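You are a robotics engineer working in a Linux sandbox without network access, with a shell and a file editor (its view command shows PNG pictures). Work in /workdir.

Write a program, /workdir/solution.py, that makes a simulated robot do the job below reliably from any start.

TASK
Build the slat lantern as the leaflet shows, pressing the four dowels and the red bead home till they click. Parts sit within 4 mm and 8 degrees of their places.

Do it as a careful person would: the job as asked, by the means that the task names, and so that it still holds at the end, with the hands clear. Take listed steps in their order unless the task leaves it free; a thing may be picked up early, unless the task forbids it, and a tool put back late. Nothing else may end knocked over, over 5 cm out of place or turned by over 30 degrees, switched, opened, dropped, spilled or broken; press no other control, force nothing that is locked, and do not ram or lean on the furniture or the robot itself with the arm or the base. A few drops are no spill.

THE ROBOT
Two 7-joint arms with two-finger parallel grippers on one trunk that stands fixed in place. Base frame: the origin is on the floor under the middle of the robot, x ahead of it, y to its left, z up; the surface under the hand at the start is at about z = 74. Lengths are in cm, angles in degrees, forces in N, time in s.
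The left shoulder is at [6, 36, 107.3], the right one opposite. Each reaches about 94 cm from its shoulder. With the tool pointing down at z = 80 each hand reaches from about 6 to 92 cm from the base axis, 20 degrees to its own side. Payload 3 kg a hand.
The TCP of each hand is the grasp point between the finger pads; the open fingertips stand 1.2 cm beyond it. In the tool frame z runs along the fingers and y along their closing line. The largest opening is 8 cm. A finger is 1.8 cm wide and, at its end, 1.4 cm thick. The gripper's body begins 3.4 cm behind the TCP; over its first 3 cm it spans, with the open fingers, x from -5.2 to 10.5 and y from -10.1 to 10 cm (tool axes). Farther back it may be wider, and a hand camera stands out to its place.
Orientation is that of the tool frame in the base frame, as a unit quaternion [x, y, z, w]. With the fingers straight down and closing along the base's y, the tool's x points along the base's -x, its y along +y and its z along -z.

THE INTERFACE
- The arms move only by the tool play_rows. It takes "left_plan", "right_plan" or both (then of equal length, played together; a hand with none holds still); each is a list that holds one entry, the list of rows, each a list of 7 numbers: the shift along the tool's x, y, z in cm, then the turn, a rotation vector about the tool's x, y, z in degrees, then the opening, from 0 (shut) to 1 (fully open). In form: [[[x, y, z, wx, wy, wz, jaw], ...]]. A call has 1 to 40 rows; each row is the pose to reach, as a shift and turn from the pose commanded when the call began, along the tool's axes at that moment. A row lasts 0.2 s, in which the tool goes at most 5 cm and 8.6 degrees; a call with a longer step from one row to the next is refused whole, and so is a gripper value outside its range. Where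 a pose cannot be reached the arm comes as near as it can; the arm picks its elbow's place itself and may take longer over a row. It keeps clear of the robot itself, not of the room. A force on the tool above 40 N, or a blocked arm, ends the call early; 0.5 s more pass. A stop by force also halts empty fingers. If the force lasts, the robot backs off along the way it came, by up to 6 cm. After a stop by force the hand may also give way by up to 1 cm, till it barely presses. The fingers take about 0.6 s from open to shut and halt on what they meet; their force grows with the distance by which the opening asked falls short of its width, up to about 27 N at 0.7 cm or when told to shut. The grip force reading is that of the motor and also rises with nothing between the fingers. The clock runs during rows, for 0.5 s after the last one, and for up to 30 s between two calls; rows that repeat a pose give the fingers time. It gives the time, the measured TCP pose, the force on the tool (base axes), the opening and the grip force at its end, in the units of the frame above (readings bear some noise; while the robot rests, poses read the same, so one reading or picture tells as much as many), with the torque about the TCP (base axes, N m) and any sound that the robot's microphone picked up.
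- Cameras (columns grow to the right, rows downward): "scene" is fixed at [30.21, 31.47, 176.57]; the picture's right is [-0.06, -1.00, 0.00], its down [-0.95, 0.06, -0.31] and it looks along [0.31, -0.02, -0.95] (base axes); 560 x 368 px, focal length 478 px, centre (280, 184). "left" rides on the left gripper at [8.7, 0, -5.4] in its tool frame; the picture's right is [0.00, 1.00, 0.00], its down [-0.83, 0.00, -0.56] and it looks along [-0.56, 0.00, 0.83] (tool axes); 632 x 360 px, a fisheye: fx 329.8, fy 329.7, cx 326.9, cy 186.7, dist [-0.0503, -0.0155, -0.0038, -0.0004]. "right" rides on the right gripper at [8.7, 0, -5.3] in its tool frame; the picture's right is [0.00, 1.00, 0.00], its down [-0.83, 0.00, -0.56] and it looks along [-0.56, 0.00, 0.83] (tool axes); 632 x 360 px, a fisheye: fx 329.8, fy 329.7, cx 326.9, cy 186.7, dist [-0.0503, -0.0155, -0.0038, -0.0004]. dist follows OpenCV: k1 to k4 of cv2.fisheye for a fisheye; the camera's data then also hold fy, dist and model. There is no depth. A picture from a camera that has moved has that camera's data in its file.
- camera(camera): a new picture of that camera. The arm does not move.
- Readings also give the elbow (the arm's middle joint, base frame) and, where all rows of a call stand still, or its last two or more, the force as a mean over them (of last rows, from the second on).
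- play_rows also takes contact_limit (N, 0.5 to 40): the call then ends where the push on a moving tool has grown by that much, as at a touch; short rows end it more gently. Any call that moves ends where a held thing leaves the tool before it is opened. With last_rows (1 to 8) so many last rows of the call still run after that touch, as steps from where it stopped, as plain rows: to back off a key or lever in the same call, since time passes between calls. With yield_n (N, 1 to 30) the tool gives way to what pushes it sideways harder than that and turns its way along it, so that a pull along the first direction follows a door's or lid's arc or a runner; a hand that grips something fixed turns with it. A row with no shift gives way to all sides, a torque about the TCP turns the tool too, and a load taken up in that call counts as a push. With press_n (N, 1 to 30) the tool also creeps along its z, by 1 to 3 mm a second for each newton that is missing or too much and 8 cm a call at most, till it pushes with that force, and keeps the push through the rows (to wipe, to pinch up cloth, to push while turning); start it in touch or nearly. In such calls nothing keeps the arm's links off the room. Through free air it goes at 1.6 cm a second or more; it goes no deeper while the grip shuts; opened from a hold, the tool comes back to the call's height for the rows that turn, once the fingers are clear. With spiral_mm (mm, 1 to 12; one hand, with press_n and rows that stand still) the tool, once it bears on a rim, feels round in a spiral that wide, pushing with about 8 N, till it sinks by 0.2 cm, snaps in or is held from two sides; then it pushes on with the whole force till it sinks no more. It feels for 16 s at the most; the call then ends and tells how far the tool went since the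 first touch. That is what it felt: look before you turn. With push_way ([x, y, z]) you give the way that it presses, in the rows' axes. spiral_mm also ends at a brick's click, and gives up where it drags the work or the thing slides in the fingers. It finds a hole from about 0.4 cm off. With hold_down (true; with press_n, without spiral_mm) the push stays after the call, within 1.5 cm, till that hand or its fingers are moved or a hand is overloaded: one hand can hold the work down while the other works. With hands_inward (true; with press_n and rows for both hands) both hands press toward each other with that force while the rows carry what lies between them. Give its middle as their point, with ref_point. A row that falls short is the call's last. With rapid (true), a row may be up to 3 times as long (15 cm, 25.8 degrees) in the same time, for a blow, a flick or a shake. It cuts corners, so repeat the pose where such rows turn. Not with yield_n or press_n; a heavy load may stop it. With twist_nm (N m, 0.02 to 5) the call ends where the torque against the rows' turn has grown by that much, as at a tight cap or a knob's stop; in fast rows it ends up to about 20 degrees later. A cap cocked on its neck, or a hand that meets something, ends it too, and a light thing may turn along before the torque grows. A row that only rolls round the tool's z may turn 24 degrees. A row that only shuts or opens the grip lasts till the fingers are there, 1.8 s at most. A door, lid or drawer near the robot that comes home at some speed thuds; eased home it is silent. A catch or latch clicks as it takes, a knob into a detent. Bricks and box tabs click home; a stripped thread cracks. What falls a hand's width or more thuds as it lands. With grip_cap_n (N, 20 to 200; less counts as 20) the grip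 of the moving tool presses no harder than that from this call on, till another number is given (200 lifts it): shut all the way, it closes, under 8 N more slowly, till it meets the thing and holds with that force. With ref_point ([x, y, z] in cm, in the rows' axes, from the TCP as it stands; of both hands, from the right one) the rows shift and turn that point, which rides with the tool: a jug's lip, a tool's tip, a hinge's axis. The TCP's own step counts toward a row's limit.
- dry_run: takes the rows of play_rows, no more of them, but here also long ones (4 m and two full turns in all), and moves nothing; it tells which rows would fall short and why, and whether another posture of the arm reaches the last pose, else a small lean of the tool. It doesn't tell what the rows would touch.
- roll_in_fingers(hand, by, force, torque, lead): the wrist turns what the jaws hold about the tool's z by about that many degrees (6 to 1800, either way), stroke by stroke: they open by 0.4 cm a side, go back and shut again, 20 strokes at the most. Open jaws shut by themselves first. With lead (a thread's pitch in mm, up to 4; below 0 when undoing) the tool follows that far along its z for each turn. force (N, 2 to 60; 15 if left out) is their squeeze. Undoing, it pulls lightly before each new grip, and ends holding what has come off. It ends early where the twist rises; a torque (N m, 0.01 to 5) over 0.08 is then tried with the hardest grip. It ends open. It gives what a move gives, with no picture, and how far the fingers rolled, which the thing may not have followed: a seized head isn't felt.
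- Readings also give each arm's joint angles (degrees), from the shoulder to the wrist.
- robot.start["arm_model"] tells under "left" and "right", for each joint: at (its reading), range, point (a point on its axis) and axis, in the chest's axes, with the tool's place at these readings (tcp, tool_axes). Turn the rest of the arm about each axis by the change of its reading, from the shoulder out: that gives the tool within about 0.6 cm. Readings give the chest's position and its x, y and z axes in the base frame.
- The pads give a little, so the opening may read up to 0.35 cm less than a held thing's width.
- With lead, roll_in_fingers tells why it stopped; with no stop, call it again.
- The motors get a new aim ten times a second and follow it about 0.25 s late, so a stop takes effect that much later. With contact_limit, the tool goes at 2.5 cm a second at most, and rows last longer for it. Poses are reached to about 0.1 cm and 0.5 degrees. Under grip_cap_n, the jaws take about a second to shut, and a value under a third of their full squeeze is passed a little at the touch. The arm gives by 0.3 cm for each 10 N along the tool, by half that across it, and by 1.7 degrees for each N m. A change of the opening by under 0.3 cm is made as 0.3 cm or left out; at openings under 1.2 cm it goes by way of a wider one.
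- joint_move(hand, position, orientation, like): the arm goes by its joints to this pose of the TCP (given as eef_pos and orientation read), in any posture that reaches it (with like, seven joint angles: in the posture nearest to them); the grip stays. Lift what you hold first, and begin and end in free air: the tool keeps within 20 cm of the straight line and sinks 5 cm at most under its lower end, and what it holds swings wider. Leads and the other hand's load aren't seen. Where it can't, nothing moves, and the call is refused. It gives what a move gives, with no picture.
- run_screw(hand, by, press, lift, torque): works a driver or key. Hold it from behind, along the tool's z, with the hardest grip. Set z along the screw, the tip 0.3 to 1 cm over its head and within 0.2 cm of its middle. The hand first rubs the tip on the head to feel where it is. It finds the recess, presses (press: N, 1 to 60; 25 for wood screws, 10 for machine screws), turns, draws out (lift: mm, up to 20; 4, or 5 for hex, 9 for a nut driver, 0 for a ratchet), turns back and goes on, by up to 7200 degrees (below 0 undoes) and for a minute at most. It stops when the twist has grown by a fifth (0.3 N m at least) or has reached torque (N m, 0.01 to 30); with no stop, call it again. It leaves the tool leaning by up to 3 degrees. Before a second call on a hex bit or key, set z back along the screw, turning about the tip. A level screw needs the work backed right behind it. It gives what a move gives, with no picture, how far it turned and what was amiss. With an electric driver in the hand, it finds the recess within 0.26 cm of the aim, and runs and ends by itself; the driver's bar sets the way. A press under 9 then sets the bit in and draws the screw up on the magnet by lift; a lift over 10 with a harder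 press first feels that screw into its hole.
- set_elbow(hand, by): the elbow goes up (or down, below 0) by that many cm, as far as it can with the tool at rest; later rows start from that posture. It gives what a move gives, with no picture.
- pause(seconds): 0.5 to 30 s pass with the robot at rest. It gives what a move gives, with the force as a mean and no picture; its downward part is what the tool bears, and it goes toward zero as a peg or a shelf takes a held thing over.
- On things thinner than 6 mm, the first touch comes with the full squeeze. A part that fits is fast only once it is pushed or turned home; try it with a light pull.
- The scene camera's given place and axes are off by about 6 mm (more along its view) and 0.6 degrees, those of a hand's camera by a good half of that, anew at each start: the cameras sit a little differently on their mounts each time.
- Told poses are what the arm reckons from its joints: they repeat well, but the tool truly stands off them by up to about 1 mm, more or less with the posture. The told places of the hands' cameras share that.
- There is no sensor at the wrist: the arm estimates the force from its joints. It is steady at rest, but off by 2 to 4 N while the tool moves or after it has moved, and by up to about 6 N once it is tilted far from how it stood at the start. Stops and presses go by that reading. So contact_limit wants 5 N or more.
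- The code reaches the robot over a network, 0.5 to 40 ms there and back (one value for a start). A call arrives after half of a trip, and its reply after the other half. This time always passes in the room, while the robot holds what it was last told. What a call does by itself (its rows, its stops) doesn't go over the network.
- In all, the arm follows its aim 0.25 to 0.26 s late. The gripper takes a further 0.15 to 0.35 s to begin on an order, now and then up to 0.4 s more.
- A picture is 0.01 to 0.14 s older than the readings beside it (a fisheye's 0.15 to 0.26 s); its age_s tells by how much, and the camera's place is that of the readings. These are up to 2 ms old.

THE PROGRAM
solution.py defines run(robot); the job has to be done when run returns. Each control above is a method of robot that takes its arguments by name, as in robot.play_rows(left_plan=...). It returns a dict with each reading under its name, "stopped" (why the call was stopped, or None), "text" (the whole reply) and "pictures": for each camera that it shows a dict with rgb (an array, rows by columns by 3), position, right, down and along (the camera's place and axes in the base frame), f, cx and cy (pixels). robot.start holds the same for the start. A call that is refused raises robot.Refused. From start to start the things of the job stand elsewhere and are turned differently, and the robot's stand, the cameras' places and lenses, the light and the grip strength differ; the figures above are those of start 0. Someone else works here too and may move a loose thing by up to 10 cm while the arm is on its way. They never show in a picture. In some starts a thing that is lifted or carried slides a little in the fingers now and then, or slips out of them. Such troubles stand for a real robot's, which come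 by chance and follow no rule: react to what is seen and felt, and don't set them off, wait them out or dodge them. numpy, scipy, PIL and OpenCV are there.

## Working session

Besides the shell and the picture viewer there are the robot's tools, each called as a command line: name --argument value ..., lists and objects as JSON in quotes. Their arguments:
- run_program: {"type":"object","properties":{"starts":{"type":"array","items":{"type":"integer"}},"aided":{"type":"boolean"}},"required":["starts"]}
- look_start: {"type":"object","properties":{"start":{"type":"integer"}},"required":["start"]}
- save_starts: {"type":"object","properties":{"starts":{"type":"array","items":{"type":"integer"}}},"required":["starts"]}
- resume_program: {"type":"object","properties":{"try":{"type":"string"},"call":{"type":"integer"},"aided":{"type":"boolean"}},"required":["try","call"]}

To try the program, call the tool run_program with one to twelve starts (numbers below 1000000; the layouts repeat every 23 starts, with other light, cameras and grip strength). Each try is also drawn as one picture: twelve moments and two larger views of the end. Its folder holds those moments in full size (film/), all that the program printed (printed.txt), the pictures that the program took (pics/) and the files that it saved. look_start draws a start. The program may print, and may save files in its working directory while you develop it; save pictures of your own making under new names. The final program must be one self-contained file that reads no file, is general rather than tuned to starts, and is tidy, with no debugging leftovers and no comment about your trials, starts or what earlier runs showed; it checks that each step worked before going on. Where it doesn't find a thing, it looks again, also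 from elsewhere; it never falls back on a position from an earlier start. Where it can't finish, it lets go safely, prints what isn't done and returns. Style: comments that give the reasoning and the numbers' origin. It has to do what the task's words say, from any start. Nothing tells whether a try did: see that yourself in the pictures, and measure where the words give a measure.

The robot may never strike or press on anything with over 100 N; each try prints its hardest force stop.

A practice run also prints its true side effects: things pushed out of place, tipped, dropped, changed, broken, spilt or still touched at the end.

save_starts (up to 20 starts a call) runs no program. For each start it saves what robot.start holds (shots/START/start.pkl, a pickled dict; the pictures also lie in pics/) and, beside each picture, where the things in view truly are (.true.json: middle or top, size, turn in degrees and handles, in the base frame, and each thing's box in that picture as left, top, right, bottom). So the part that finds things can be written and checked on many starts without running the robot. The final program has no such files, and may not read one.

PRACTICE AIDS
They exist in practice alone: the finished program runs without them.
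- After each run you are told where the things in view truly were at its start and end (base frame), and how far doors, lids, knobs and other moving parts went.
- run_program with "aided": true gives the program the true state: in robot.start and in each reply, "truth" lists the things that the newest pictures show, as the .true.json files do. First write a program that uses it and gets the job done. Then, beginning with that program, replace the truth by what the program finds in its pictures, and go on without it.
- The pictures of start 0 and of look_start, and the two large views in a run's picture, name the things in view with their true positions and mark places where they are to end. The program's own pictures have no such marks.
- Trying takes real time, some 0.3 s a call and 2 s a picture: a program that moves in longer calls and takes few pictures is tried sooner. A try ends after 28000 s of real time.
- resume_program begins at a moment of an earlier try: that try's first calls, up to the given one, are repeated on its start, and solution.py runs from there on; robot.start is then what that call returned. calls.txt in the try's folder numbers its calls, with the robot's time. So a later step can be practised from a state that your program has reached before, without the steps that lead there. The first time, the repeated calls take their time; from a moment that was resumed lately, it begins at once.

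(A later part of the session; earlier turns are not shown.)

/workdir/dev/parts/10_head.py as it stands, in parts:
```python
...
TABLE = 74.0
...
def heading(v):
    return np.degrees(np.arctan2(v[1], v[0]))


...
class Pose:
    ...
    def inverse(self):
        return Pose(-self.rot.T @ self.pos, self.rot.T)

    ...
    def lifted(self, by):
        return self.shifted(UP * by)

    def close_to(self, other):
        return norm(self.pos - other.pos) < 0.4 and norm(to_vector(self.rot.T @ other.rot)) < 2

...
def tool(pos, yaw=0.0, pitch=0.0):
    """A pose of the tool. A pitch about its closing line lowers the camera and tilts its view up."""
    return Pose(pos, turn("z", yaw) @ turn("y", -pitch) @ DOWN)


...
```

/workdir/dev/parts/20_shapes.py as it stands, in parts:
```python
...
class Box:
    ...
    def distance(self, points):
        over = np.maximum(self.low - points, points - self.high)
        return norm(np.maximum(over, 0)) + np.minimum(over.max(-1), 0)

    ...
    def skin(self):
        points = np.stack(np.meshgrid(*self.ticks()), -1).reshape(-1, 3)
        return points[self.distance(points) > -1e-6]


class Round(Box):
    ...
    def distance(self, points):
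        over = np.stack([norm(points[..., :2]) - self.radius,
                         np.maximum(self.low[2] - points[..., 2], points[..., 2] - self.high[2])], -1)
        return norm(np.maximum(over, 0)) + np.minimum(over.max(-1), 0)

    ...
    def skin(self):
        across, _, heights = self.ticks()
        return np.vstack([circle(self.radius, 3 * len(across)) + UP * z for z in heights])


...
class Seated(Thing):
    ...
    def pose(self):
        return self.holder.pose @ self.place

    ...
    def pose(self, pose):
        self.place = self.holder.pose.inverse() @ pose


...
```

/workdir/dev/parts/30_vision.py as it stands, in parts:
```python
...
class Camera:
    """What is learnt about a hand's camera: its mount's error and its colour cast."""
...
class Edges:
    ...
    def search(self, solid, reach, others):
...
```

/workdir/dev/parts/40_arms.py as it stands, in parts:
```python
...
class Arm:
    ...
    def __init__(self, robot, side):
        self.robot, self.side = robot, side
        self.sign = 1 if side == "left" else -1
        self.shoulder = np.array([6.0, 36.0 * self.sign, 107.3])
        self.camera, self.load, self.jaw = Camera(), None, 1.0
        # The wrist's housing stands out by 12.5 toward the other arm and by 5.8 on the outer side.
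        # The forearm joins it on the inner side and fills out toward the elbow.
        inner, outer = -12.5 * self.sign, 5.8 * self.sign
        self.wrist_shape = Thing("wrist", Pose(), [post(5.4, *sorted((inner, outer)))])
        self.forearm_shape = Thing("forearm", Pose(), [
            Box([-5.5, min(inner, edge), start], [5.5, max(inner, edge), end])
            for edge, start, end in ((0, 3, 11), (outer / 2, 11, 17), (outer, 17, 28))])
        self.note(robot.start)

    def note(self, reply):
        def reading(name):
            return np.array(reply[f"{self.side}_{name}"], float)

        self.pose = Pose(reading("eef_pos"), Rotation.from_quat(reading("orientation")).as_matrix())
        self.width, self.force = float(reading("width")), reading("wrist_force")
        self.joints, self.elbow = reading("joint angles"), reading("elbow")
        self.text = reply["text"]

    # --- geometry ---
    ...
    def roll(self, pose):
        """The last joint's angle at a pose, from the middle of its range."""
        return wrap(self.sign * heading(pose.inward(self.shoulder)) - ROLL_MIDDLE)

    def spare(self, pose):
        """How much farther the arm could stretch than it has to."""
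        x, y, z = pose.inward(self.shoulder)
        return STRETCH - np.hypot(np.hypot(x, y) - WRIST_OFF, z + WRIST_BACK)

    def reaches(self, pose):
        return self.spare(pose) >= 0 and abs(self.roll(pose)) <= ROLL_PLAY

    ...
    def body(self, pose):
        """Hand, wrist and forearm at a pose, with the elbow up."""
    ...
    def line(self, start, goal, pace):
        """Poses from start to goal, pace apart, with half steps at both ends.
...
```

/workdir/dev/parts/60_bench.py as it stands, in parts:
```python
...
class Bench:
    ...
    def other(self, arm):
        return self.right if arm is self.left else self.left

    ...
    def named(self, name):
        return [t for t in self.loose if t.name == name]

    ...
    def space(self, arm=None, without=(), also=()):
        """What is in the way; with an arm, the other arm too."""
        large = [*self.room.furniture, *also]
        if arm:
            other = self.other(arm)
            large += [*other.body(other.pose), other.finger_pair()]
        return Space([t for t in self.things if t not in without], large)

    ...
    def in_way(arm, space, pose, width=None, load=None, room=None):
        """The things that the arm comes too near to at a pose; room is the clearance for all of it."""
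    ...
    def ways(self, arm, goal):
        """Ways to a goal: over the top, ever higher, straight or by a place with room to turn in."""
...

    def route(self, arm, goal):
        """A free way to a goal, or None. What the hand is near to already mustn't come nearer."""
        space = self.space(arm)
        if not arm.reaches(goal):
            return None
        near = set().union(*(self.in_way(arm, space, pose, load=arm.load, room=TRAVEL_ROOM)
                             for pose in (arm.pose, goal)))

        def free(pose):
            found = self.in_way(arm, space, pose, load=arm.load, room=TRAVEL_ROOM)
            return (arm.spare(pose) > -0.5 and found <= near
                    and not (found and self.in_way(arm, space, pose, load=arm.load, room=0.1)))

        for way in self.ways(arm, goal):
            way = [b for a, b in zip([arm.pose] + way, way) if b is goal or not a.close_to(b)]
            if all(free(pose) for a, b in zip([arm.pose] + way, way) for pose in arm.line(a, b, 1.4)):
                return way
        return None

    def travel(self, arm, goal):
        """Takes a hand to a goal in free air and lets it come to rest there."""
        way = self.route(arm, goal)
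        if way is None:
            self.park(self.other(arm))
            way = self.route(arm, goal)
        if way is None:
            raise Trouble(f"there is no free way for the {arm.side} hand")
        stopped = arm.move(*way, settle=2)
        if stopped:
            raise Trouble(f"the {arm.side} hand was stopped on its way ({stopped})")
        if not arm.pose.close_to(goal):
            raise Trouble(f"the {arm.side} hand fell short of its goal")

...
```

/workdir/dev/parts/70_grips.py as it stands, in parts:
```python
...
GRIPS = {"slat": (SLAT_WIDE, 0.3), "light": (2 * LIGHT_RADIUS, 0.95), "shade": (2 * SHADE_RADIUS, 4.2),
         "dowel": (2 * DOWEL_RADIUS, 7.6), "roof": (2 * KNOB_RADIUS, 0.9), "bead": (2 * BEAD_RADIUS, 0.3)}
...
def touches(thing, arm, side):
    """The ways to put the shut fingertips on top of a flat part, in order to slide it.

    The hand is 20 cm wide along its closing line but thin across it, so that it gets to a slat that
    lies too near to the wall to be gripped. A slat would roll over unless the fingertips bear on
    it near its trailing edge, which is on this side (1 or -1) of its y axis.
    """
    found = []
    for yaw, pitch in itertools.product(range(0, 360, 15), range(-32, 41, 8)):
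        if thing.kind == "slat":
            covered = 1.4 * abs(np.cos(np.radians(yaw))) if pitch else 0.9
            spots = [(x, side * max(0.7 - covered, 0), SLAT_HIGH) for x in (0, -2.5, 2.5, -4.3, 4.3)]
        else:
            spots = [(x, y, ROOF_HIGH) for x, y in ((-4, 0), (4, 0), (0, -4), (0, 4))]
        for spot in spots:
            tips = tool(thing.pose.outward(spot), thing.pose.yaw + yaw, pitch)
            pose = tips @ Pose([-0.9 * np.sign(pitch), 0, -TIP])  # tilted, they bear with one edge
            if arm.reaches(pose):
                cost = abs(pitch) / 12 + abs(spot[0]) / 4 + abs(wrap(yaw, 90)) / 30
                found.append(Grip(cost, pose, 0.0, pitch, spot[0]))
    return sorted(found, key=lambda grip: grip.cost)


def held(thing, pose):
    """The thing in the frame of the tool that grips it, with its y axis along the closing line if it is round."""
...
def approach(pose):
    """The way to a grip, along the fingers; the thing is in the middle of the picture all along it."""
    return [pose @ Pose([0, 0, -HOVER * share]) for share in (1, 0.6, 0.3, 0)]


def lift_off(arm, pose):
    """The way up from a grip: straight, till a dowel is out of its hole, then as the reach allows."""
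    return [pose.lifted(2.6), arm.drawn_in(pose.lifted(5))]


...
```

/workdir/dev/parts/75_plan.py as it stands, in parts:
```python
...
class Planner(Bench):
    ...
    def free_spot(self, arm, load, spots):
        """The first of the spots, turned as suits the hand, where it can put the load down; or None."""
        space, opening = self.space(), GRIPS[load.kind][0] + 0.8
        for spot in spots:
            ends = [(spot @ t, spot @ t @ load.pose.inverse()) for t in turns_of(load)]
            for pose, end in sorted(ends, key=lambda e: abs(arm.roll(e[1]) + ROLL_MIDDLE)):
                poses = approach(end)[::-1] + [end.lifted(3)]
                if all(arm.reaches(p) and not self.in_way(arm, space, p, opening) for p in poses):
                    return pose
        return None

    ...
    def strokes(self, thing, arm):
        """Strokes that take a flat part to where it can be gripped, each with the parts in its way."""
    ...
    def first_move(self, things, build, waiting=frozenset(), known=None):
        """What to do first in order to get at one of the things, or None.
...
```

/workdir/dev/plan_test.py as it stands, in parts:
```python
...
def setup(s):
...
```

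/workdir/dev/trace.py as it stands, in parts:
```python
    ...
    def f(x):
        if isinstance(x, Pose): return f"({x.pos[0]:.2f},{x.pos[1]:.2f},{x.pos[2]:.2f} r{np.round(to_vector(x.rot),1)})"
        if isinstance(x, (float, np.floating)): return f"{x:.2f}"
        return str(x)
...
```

```bash
cd /workdir; cat > /tmp/a.py <<'E'
import sys;sys.path.insert(0,'/workdir/dev')
from plan_test import *
def worst(arm,pose,F,w=0):
    return min((round(float(f.distance(b.skin()).min()),2),b.name,f.name) for b in arm.body(pose) for f in F)
P=setup(13);t=max(P.named('green slat'),key=lambda t:t.pose.pos[1]);L=P.left
P.loose=[x for x in P.loose if x is t or x.kind in('base','rack')];print([(x.round(1).tolist(),[b.name for b in B]) for x,B in P.strokes(t,L)])
for side in (1,-1):
    rows=sorted([(worst(L,g.pose,P.room.furniture),g.pitch,g.offset,round(heading(-g.pose.rot[:,0])),round(L.spare(g.pose),1)) for g in touches(t,L,side)],reverse=True);print(rows[:4])
P=setup(2);t=max(P.named('red slat'),key=lambda t:t.pose.pos[1]);L=P.left
o=P.first_move([t],True);goal=approach(o.grip.pose)[0];print(o.action,goal.pos,heading(-goal.rot[:,0]),L.roll(goal),[worst(L,p,P.room.furniture) for p in approach(o.grip.pose)])
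for way in list(P.ways(L,goal))[:6]: print(min((worst(L,p,P.room.furniture),p.pos.round(1).tolist()) for a,b in zip([L.pose]+way,way) for p in L.line(a,b,1.4)))
P=setup(6);t=P.named('shade')[0];o=P.first_move([t],True);R_=o.arm;print(t.pose.pos,o.goal.pos,o.grip.pitch,heading(-o.grip.pose.rot[:,0]))
load=held(t,o.grip.pose);P.loose.remove(t);R_.pose=lift_off(R_,o.grip.pose)[-1];R_.load=load;R_.width=5.8;goal=(o.goal@load.pose.inverse()).lifted(2)
print(R_.pose.pos,goal.pos,R_.spare(goal),[x.name for x in P.in_way(R_,P.space(R_),R_.pose,load=load,room=.1)],[x.name for x in P.in_way(R_,P.space(R_),goal,load=load,room=.1)])
for way in list(P.ways(R_,goal))[::4]: print({x.name for a,b in zip([R_.pose]+way,way) for p in R_.line(a,b,1.4) for x in P.in_way(R_,P.space(R_),p,load=load,room=.7)},[w.pos.round(1).tolist() for w in way])
E
python3 /tmp/a.py
```

```text
[([-4.0, 0.0, 0.0], [])]
[((1.03, 'hand', 'leaflet'), 32, -4.3, -20, np.float64(5.2)), ((0.82, 'hand', 'leaflet'), 16, -2.5, -35, np.float64(0.6)), ((0.45, 'hand', 'leaflet'), 32, -2.5, -5, np.float64(5.7)), ((0.43, 'hand', 'leaflet'), 32, -4.3, -5, np.float64(6.0))]
[((0.82, 'hand', 'leaflet'), 16, -2.5, -35, np.float64(0.6)), ((0.44, 'hand', 'leaflet'), 32, -4.3, -20, np.float64(4.5)), ((0.35, 'hand', 'wall'), 32, -4.3, -35, np.float64(3.9)), ((0.25, 'hand', 'leaflet'), 24, -2.5, -20, np.float64(2.7))]
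build [53.617 43.615 82.044] 92.0 130.01648401139607 [(1.28, 'wrist', 'door handle'), (1.45, 'wrist', 'door handle'), (1.02, 'wrist', 'door handle'), (0.88, 'wrist', 'door handle')]
((0.61, 'wrist', 'door handle'), [53.6, 43.6, 84.1])
((0.61, 'wrist', 'door handle'), [53.6, 43.6, 84.1])
((0.61, 'wrist', 'door handle'), [53.6, 43.6, 84.1])
((0.61, 'wrist', 'door handle'), [53.6, 43.6, 84.1])
((0.61, 'wrist', 'door handle'), [53.6, 43.6, 84.1])
((0.61, 'wrist', 'door handle'), [53.6, 43.6, 84.1])
[ 90.4 -14.3  74. ] [60.95 11.25 74.  ] 36 14.418953809583387
[ 90.144 -14.366  84.7  ] [60.763 11.063 81.7  ] 16.234468613567984 [] []
{'dowel'} [[90.1, -14.4, 84.7], [60.8, 11.1, 84.7], [60.8, 11.1, 81.7]]
{'dowel'} [[90.1, -14.4, 87.7], [60.8, 11.1, 87.7], [60.8, 11.1, 81.7]]
set() [[90.1, -14.4, 91.7], [60.8, 11.1, 91.7], [60.8, 11.1, 81.7]]
set() [[90.1, -14.4, 96.7], [60.8, 11.1, 96.7], [60.8, 11.1, 81.7]]
```

```bash
cd /workdir && python3 - <<'E'
p='dev/parts/70_grips.py';s=open(p).read()
s=s.replace("for x in (0, -2.5, 2.5, -4.3, 4.3)]","for x in (0, -2, 2, -3.5, 3.5, -4.7, 4.7)]")
s=s.replace("itertools.product(range(0, 360, 15), range(-32, 41, 8)):\n        if thing","itertools.product(range(0, 360, 10), range(-32, 41, 8)):\n        if thing")
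open(p,'w').write(s)
p='dev/parts/75_plan.py';s=open(p).read()
s=s.replace('''        space, opening = self.space(), GRIPS[load.kind][0] + 0.8
        for spot in spots:''','''        other, opening = self.other(arm), GRIPS[load.kind][0] + 0.8
        space = self.space(also=other.body(other.rest))
        for spot in spots:''')
open(p,'w').write(s)
p='dev/parts/40_arms.py';s=open(p).read()
s=s.replace('''        self.camera, self.load, self.jaw = Camera(), None, 1.0
''','''        # Its rest is out of the other hand's way and, on the left, clear of the wall and the door.
        self.rest = tool([52, 34 if side == "left" else -42, TABLE + 29])
        self.camera, self.load, self.jaw, self.clicked = Camera(), None, 1.0, False
''')
s=s.replace('''        self.text = reply["text"]
''','''        self.clicked |= bool(re.search(r"heard:.*(snap|click)", reply["text"]))
        self.text = reply["text"]  # DEV
''')
open(p,'w').write(s)
p='dev/parts/60_bench.py';s=open(p).read()
a=s.index("    def route(");b=s.index("    def travel(")
s=s[:a]+'''    def route(self, arm, goal):
        """A free way to a goal, with as much room as can be had, or None."""
        if not arm.reaches(goal):
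            return None
        space = self.space(arm)

        def too_near(pose, room):
            return self.in_way(arm, space, pose, load=arm.load, room=room)

        def free(pose, room, near):
            found = too_near(pose, room)
            return arm.spare(pose) > -0.5 and found <= near and not (found and too_near(pose, 0.1) - stuck)

        stuck = too_near(arm.pose, 0.1)
        for room in TRAVEL_ROOMS:
            # What the hand is near to at either end can't be given that much room on the way.
            near = too_near(arm.pose, room) | too_near(goal, room)
            for way in self.ways(arm, goal):
                way = [b for a, b in zip([arm.pose] + way, way) if b is goal or not a.close_to(b)]
                if all(free(p, room, near) for a, b in zip([arm.pose] + way, way) for p in arm.line(a, b, 1.4)):
                    return way
        return None

'''+s[b:]
open(p,'w').write(s)
E
sed -n '/def ways/,/def look/p' dev/parts/60_bench.py | head -20
```

```text
    def ways(self, arm, goal):
        """Ways to a goal: over the top, ever higher, straight or by a place with room to turn in."""
        top = max(arm.pose.pos[2], goal.pos[2])
        for height in (top, top + 3, top + 7, top + 12):
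            first, last = (arm.drawn_in(Pose([*p.pos[:2], height], p.rot)) for p in (arm.pose, goal))
            yield [first, last, goal]
            middle = self.room.corner.inward((first.pos + last.pos) / 2)
            for x, y in ((middle[0], -18), (12, -18), (8, -26)):
                via = self.room.corner.outward([min(x, middle[0]), min(y, middle[1]), middle[2]])
                yield [first, *(arm.drawn_in(Pose(via, p.rot)) for p in (first, last)), last, goal]

    def route(self, arm, goal):
        """A free way to a goal, with as much room as can be had, or None."""
        if not arm.reaches(goal):
            return None
        space = self.space(arm)

        def too_near(pose, room):
            return self.in_way(arm, space, pose, load=arm.load, room=room)
```

```bash
cd /workdir && wc -l dev/parts/*.py && cat dev/parts/10_head.py dev/parts/20_shapes.py
```

```text
  142 dev/parts/10_head.py
  245 dev/parts/20_shapes.py
  241 dev/parts/30_vision.py
  135 dev/parts/40_arms.py
  183 dev/parts/50_finding.py
  155 dev/parts/60_bench.py
  121 dev/parts/70_grips.py
  178 dev/parts/75_plan.py
  132 dev/parts/80_hands.py
 1532 total
"""Builds the slat lantern of the leaflet.

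The order is the leaflet's: tea light, shade, four dowels, five crosswise pairs of slats (red,
orange, yellow, green, blue), roof, bead. The left hand builds; the right hand fetches what lies
beyond the left one's reach and lends its camera for a second view.

Every part has a model of its shape. The models are fitted to the edges in the hands' pictures,
which gives the places of the parts on the table, in the fingers and on the lantern, and also the
small errors of the cameras' mounts. The same models, with those of the arms and the room, tell
which grips and ways are free.

Lengths are in cm, angles in degrees, forces in N; places are in the robot's base frame.
"""
import copy
import itertools
import re
from collections import namedtuple
from functools import cached_property, lru_cache

import cv2
import numpy as np
from scipy import ndimage
from scipy.spatial.transform import Rotation

# ---------------------------------------------------------------------------------------------
# Measures. The table's height is given; the parts were measured in calibrated close-ups.
# ---------------------------------------------------------------------------------------------
TABLE = 74.0
BASE_SIDE, BASE_HIGH = 12.8, 2.4
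RING_RADIUS, RING_HIGH = 2.5, 0.7
HOLE = 4.3  # the holes of base, slats and roof lie this far from the middle, along each side
SLAT_LONG, SLAT_WIDE, SLAT_HIGH = 11.2, 1.8, 1.5
DOWEL_RADIUS, DOWEL_LONG = 0.4, 10.2
DOWEL_SUNK = 1.45  # how deep a dowel that is home stands in the base
RACK_LONG, RACK_WIDE, RACK_HIGH = 15.2, 2.9, 2.35
RACK_PITCH, RACK_FLOOR = 4.0, 0.4
LIGHT_RADIUS, LIGHT_HIGH, FLAME_TOP = 1.85, 1.8, 3.5
SHADE_RADIUS, SHADE_HIGH = 2.9, 6.6
ROOF_SIDE, ROOF_HIGH = 11.2, 0.4
KNOB_RADIUS, KNOB_TOP, PIN_RADIUS, PIN_TOP = 1.0, 2.6, 0.25, 3.6
BEAD_RADIUS, BEAD_HIGH = 1.05, 2.0
LAYERS = ("red", "orange", "yellow", "green", "blue")

UP = np.array([0.0, 0.0, 1.0])
DOWN = np.diag([-1.0, 1.0, -1.0])  # the tool with its fingers down, its camera toward the robot


class Trouble(Exception):
    """A step that has not worked."""


def turn(axis, degrees):
    """The rotation matrix about "x", "y" or "z"."""
    c, s = np.cos(np.radians(degrees)), np.sin(np.radians(degrees))
    return np.array({"x": [[1, 0, 0], [0, c, -s], [0, s, c]],
                     "y": [[c, 0, s], [0, 1, 0], [-s, 0, c]],
                     "z": [[c, -s, 0], [s, c, 0], [0, 0, 1]]}[axis])


def from_vector(degrees):
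    return cv2.Rodrigues(np.radians(np.asarray(degrees, float)))[0]


def to_vector(rot):
    return Rotation.from_matrix(rot).as_rotvec(degrees=True)


def norm(v):
    return np.sqrt(np.einsum("...i,...i", v, v))


def unit(v):
    return v / (norm(v)[..., None] + 1e-12)


def wrap(degrees, period=360.0):
    return (degrees + period / 2) % period - period / 2


def heading(v):
    return np.degrees(np.arctan2(v[1], v[0]))


def angle_between(a, b):
    return np.degrees(np.arccos(np.clip(np.dot(unit(a), unit(b)), -1, 1)))


class Pose:
    """A place and an orientation. a @ b is the pose b, given in the frame of a."""

    def __init__(self, pos=(0, 0, 0), rot=np.eye(3)):
        self.pos, self.rot = np.array(pos, float), np.array(rot, float)

    def __matmul__(self, other):
        return Pose(self.pos + self.rot @ other.pos, self.rot @ other.rot)

    def inverse(self):
        return Pose(-self.rot.T @ self.pos, self.rot.T)

    def outward(self, points):
        return np.asarray(points, float) @ self.rot.T + self.pos

    def inward(self, points):
        return (np.asarray(points, float) - self.pos) @ self.rot

    def shifted(self, by):
        return Pose(self.pos + by, self.rot)

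    def lifted(self, by):
        return self.shifted(UP * by)

    def close_to(self, other):
        return norm(self.pos - other.pos) < 0.4 and norm(to_vector(self.rot.T @ other.rot)) < 2

    @property
    def yaw(self):
        return heading(self.rot[:, 0])

    @property
    def tilt(self):
        return angle_between(self.rot[:, 2], UP)


def standing(x, y, yaw=0.0, z=TABLE):
    return Pose([x, y, z], turn("z", yaw))


def tool(pos, yaw=0.0, pitch=0.0):
    """A pose of the tool. A pitch about its closing line lowers the camera and tilts its view up."""
    return Pose(pos, turn("z", yaw) @ turn("y", -pitch) @ DOWN)


def frame(pos, z, x):
    """The pose with this z axis whose x axis lies toward x."""
    z = unit(z)
    x = unit(x - z * np.dot(x, z))
    return Pose(pos, np.array([x, z[[1, 2, 0]] * x[[2, 0, 1]] - z[[2, 0, 1]] * x[[1, 2, 0]], z]).T)


def swing(a, b):
    """The shortest turn, as a rotation vector, that takes the direction a to the direction b."""
    return unit(np.cross(a, b)) * angle_between(a, b)
# ---------------------------------------------------------------------------------------------
# Shapes: every thing is a few convex solids
# ---------------------------------------------------------------------------------------------
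def box_corners(low, high):
    return np.array(list(itertools.product(*zip(low, high))), float)


class Box:
    """A block between two corners. With a colour, its outline is looked for in pictures."""

    def __init__(self, low, high, colour=None):
        self.low, self.high = np.array(low, float), np.array(high, float)
        self.colour = colour
        self.corners = box_corners(low, high)

    def distance(self, points):
        over = np.maximum(self.low - points, points - self.high)
        return norm(np.maximum(over, 0)) + np.minimum(over.max(-1), 0)

    def crossing(self, eye, ways):
        """The stretch, as shares of each way from the eye, that lies within the solid."""
        ways = np.where(np.abs(ways) < 1e-9, 1e-9, ways)
        a, b = (self.low - eye) / ways, (self.high - eye) / ways
        return np.minimum(a, b).max(-1), np.maximum(a, b).min(-1)

    def ticks(self):
        """Marks along each axis, 0.5 cm apart, or wider on a large solid."""
        step = max(0.5, norm(self.high - self.low) / 22)
        return [np.linspace(a, b, int(np.ceil((b - a) / step)) + 1)
                for a, b in zip(self.low, self.high)]

    @cached_property
    def skin(self):
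        points = np.stack(np.meshgrid(*self.ticks()), -1).reshape(-1, 3)
        return points[self.distance(points) > -1e-6]


class Round(Box):
    """A convex body turned about z, from (height, radius) pairs; for distances, a cylinder."""

    def __init__(self, profile, colour=None):
        heights, radii = np.array(profile, float).T
        self.colour, self.radius = colour, radii.max()
        self.low = np.array([-self.radius, -self.radius, heights.min()])
        self.high = np.array([self.radius, self.radius, heights.max()])
        self.corners = np.vstack([circle(r, 48) + UP * z for z, r in profile])

    def distance(self, points):
        over = np.stack([norm(points[..., :2]) - self.radius,
                         np.maximum(self.low[2] - points[..., 2], points[..., 2] - self.high[2])], -1)
        return norm(np.maximum(over, 0)) + np.minimum(over.max(-1), 0)

    def crossing(self, eye, ways):
        enter, leave = Box.crossing(self, eye, ways)
        a, b = (ways[:, :2] ** 2).sum(1) + 1e-12, ways[:, :2] @ eye[:2]
        square = b * b - a * (eye[:2] @ eye[:2] - self.radius ** 2)
        root = np.sqrt(np.maximum(square, 0))
        return np.maximum(enter, (-b - root) / a), np.minimum(leave, (-b + root) / a)

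    @cached_property
    def skin(self):
        across, _, heights = self.ticks()
        return np.vstack([circle(self.radius, 3 * len(across)) + UP * z for z in heights])


def circle(radius, count):
    a = np.arange(count) * 2 * np.pi / count
    return np.stack([radius * np.cos(a), radius * np.sin(a), 0 * a], 1)


def block(long, wide, high, colour=None):
    return Box([-long / 2, -wide / 2, 0], [long / 2, wide / 2, high], colour)


def post(radius, low, high, colour=None):
    return Round([(low, radius), (high, radius)], colour)


# The solids of each kind of thing, about the middle of its foot. Dowel and bead have eased ends.
SOLIDS = {
    "base": [block(BASE_SIDE, BASE_SIDE, BASE_HIGH, "brown"),
             post(RING_RADIUS, BASE_HIGH, BASE_HIGH + RING_HIGH)],
    "tea light": [post(LIGHT_RADIUS, 0, LIGHT_HIGH),
                  post(LIGHT_RADIUS, LIGHT_HIGH - 0.01, LIGHT_HIGH, "white"),
                  post(0.35, LIGHT_HIGH, FLAME_TOP)],
    "shade": [post(SHADE_RADIUS, 0, SHADE_HIGH, "tint")],
    "rack": [block(RACK_LONG, RACK_WIDE, RACK_HIGH, "wood")],
    "dowel": [Round([(0, 0.3), (0.1, DOWEL_RADIUS), (DOWEL_LONG - 0.1, DOWEL_RADIUS),
                     (DOWEL_LONG, 0.3)], "wood")],
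    "roof": [block(ROOF_SIDE, ROOF_SIDE, ROOF_HIGH, "wood"),
             post(KNOB_RADIUS, ROOF_HIGH, KNOB_TOP), post(PIN_RADIUS, KNOB_TOP, PIN_TOP)],
    "bead": [Round([(0, 0.65), (0.2, 0.9), (0.5, 1.02), (1.0, BEAD_RADIUS), (1.4, 1.0),
                    (1.75, 0.82), (BEAD_HIGH, 0.45)], "red")],
    **{colour + " slat": [block(SLAT_LONG, SLAT_WIDE, SLAT_HIGH, colour)] for colour in LAYERS},
}


class Thing:
    """A part or a piece of the room, where it is believed to be."""

    def __init__(self, name, pose, solids=None):
        self.name, self.pose = name, pose
        self.solids = SOLIDS[name] if solids is None else solids
        self.low = np.min([s.low for s in self.solids], 0)
        self.high = np.max([s.high for s in self.solids], 0)
        self.bounds = np.vstack([box_corners(s.low, s.high) for s in self.solids])
        self.centre, self.kind = (self.low + self.high) / 2, name.split()[-1]

    @property
    def is_round(self):
        return isinstance(self.solids[0], Round)

    def at(self, pose):
        twin = copy.copy(self)
        twin.pose = pose
        return twin

    @property
    def middle(self):
        return self.pose.outward(self.centre)

    def corners(self):
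        return self.pose.outward(np.vstack([s.corners for s in self.solids]))

    def skin(self):
        """Points on the surface."""
        return self.pose.outward(np.vstack([s.skin for s in self.solids]))

    def distance(self, points):
        own = self.pose.inward(points)
        return np.min([s.distance(own) for s in self.solids], 0)

    def hides(self, eye, points, depth=0.25):
        """Which points lie at least depth behind the thing's surface, seen from the eye."""
        eye, hidden = self.pose.inward(eye), np.zeros(len(points), bool)
        ways = self.pose.inward(points) - eye
        for solid in self.solids:
            enter, leave = solid.crossing(eye, ways)
            hidden |= (np.minimum(leave, 1) - np.maximum(enter, 0)) * norm(ways) > depth
        return hidden


class Seated(Thing):
    """A part that sits on another thing, at a place in that one's frame, and moves with it."""

    def __init__(self, name, holder, place):
        self.holder = holder
        super().__init__(name, holder.pose @ place)

    @property
    def pose(self):
        return self.holder.pose @ self.place

    @pose.setter
    def pose(self, pose):
        self.place = self.holder.pose.inverse() @ pose


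# The hand in the tool frame, from the given measures and from its outline as the other hand's
# camera sees it: body, the small box on its back, camera, camera's stalk, wrist, wrist's knob.
TIP = 1.2  # the fingertips stand this far beyond the TCP
HAND = Thing("hand", Pose(), [
    Box([-2.1, -10.15, -12.5], [2.1, 10.1, -3.4]), Box([-5.3, -1.8, -8.2], [-2, 1.8, -4.4]),
    Box([7.2, -1.7, -8.4], [11.1, 1.7, -4.9]), Box([2, -0.7, -10], [7.5, 0.7, -7]),
    post(4.5, -29, -9.5), Box([-3, 0, -15.5], [3, 9.2, -11])])


@lru_cache(maxsize=256)
def fingers(width, fat=0.0):
    """Both fingers at an opening: the pad's end, the slanting part and the thick root."""
    solids = []
    for half, inner, outer, back, front in ((0.9, 0.0, 1.4, -1.0, TIP), (1.0, 0.5, 2.1, -1.8, -0.9),
                                            (1.1, 0.7, 2.7, -3.5, -1.6)):
        for side in (1, -1):
            ys = sorted((side * (width / 2 + inner - fat), side * (width / 2 + outer + fat)))
            solids.append(Box([-half - fat, ys[0], back], [half + fat, ys[1], front + fat]))
    return Thing("fingers", Pose(), solids)


LEAFLET_WIDE, LEAFLET_HIGH, LEAFLET_LEAN = 42.6, 30.3, 27.0  # an A3 board on a folded stand
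TABLE_DEEP = 50.0
OWN_WIDE = 74.1  # farther than this from the table's left edge lies another kit, which is left alone
WALL_GAP = 3.15  # between the table's left edge and the wall


def leaflet(foot):
    half = LEAFLET_WIDE / 2
    return Thing("leaflet", foot @ Pose(rot=turn("y", LEAFLET_LEAN)),
                 [Box([0, -half, 0], [2, half, LEAFLET_HIGH])])


class Room:
    """All that is not a part, from the table's near left corner and the middle of the leaflet's foot."""

    def __init__(self, corner, foot):
        def piece(name, origin, low, high):
            return Thing(name, origin, [Box(low, high)])

        self.corner, self.foot, self.leaflet = corner, foot, leaflet(foot)
        half = LEAFLET_WIDE / 2
        self.table = piece("table", corner, [-0.5, -200, -10], [100, 0.5, 0])
        self.furniture = [
            self.table, self.leaflet, leaflet(corner @ Pose([31.2, -102.5, 0])),
            piece("stand", foot, [1, -half, 0], [19, half, 2]),
            piece("stand", foot, [6, -half, 0], [19, half, 11]),
            piece("stand", foot, [12, -half, 0], [19, half, 22]),
            piece("wall", corner, [-120, WALL_GAP, -80], [100, 50, 150]),
            piece("wall", corner, [TABLE_DEEP + 1, -200, -80], [100, 50, 150]),
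            piece("door frame", corner, [-2.2, WALL_GAP - 1.8, -80], [3.5, WALL_GAP, 150]),
            piece("door handle", corner, [-22, WALL_GAP - 7, 25.5], [-7, WALL_GAP, 30]),
            piece("other kit", corner, [4, -79, 0], [15.5, -OWN_WIDE, 3.3]),
            piece("other kit", corner, [18.5, -79, 0], [28.7, -OWN_WIDE, 5]),
            piece("other kit", corner, [2.5, -92, 0], [31, -82, 5]),
            piece("other kit", corner, [2.5, -140, 0], [31, -92, 10])]

    def on_table(self, points, inset=0.0):
        """Which points lie over the part of the table that belongs to this job."""
        own, behind = self.corner.inward(points), self.foot.inward(points)
        return ((own[..., 0] > inset) & (own[..., 0] < TABLE_DEEP - inset)
                & (own[..., 1] < -inset) & (own[..., 1] > inset - OWN_WIDE)
                & ((behind[..., 0] < -inset) | (np.abs(behind[..., 1]) > LEAFLET_WIDE / 2 + inset)))


class Space:
    """What a hand has to keep clear of: loose things as points, large ones as solids."""

    def __init__(self, loose, large):
        self.things = [*loose, *large]
        self.skins = [t.skin() for t in loose]
        self.axes = np.array([t.pose.rot for t in self.things])
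        shifts = np.array([t.pose.pos @ t.pose.rot for t in self.things])
        self.low, self.high = shifts + [t.low for t in self.things], shifts + [t.high for t in self.things]

    def touched(self, body, margin):
        """The things that a body comes nearer to than margin."""
        spread = body.pose.outward(body.bounds) @ self.axes
        near = ((spread.min(1) < self.high + margin) & (spread.max(1) > self.low - margin)).all(1)
        found = set()
        for i in np.flatnonzero(near):
            solid, points = (body, self.skins[i]) if i < len(self.skins) else (self.things[i], body.skin())
            own = solid.pose.inward(points)
            points = points[((own > solid.low - margin) & (own < solid.high + margin)).all(1)]
            if len(points) and solid.distance(points).min() < margin:
                found.add(self.things[i])
        return found
```

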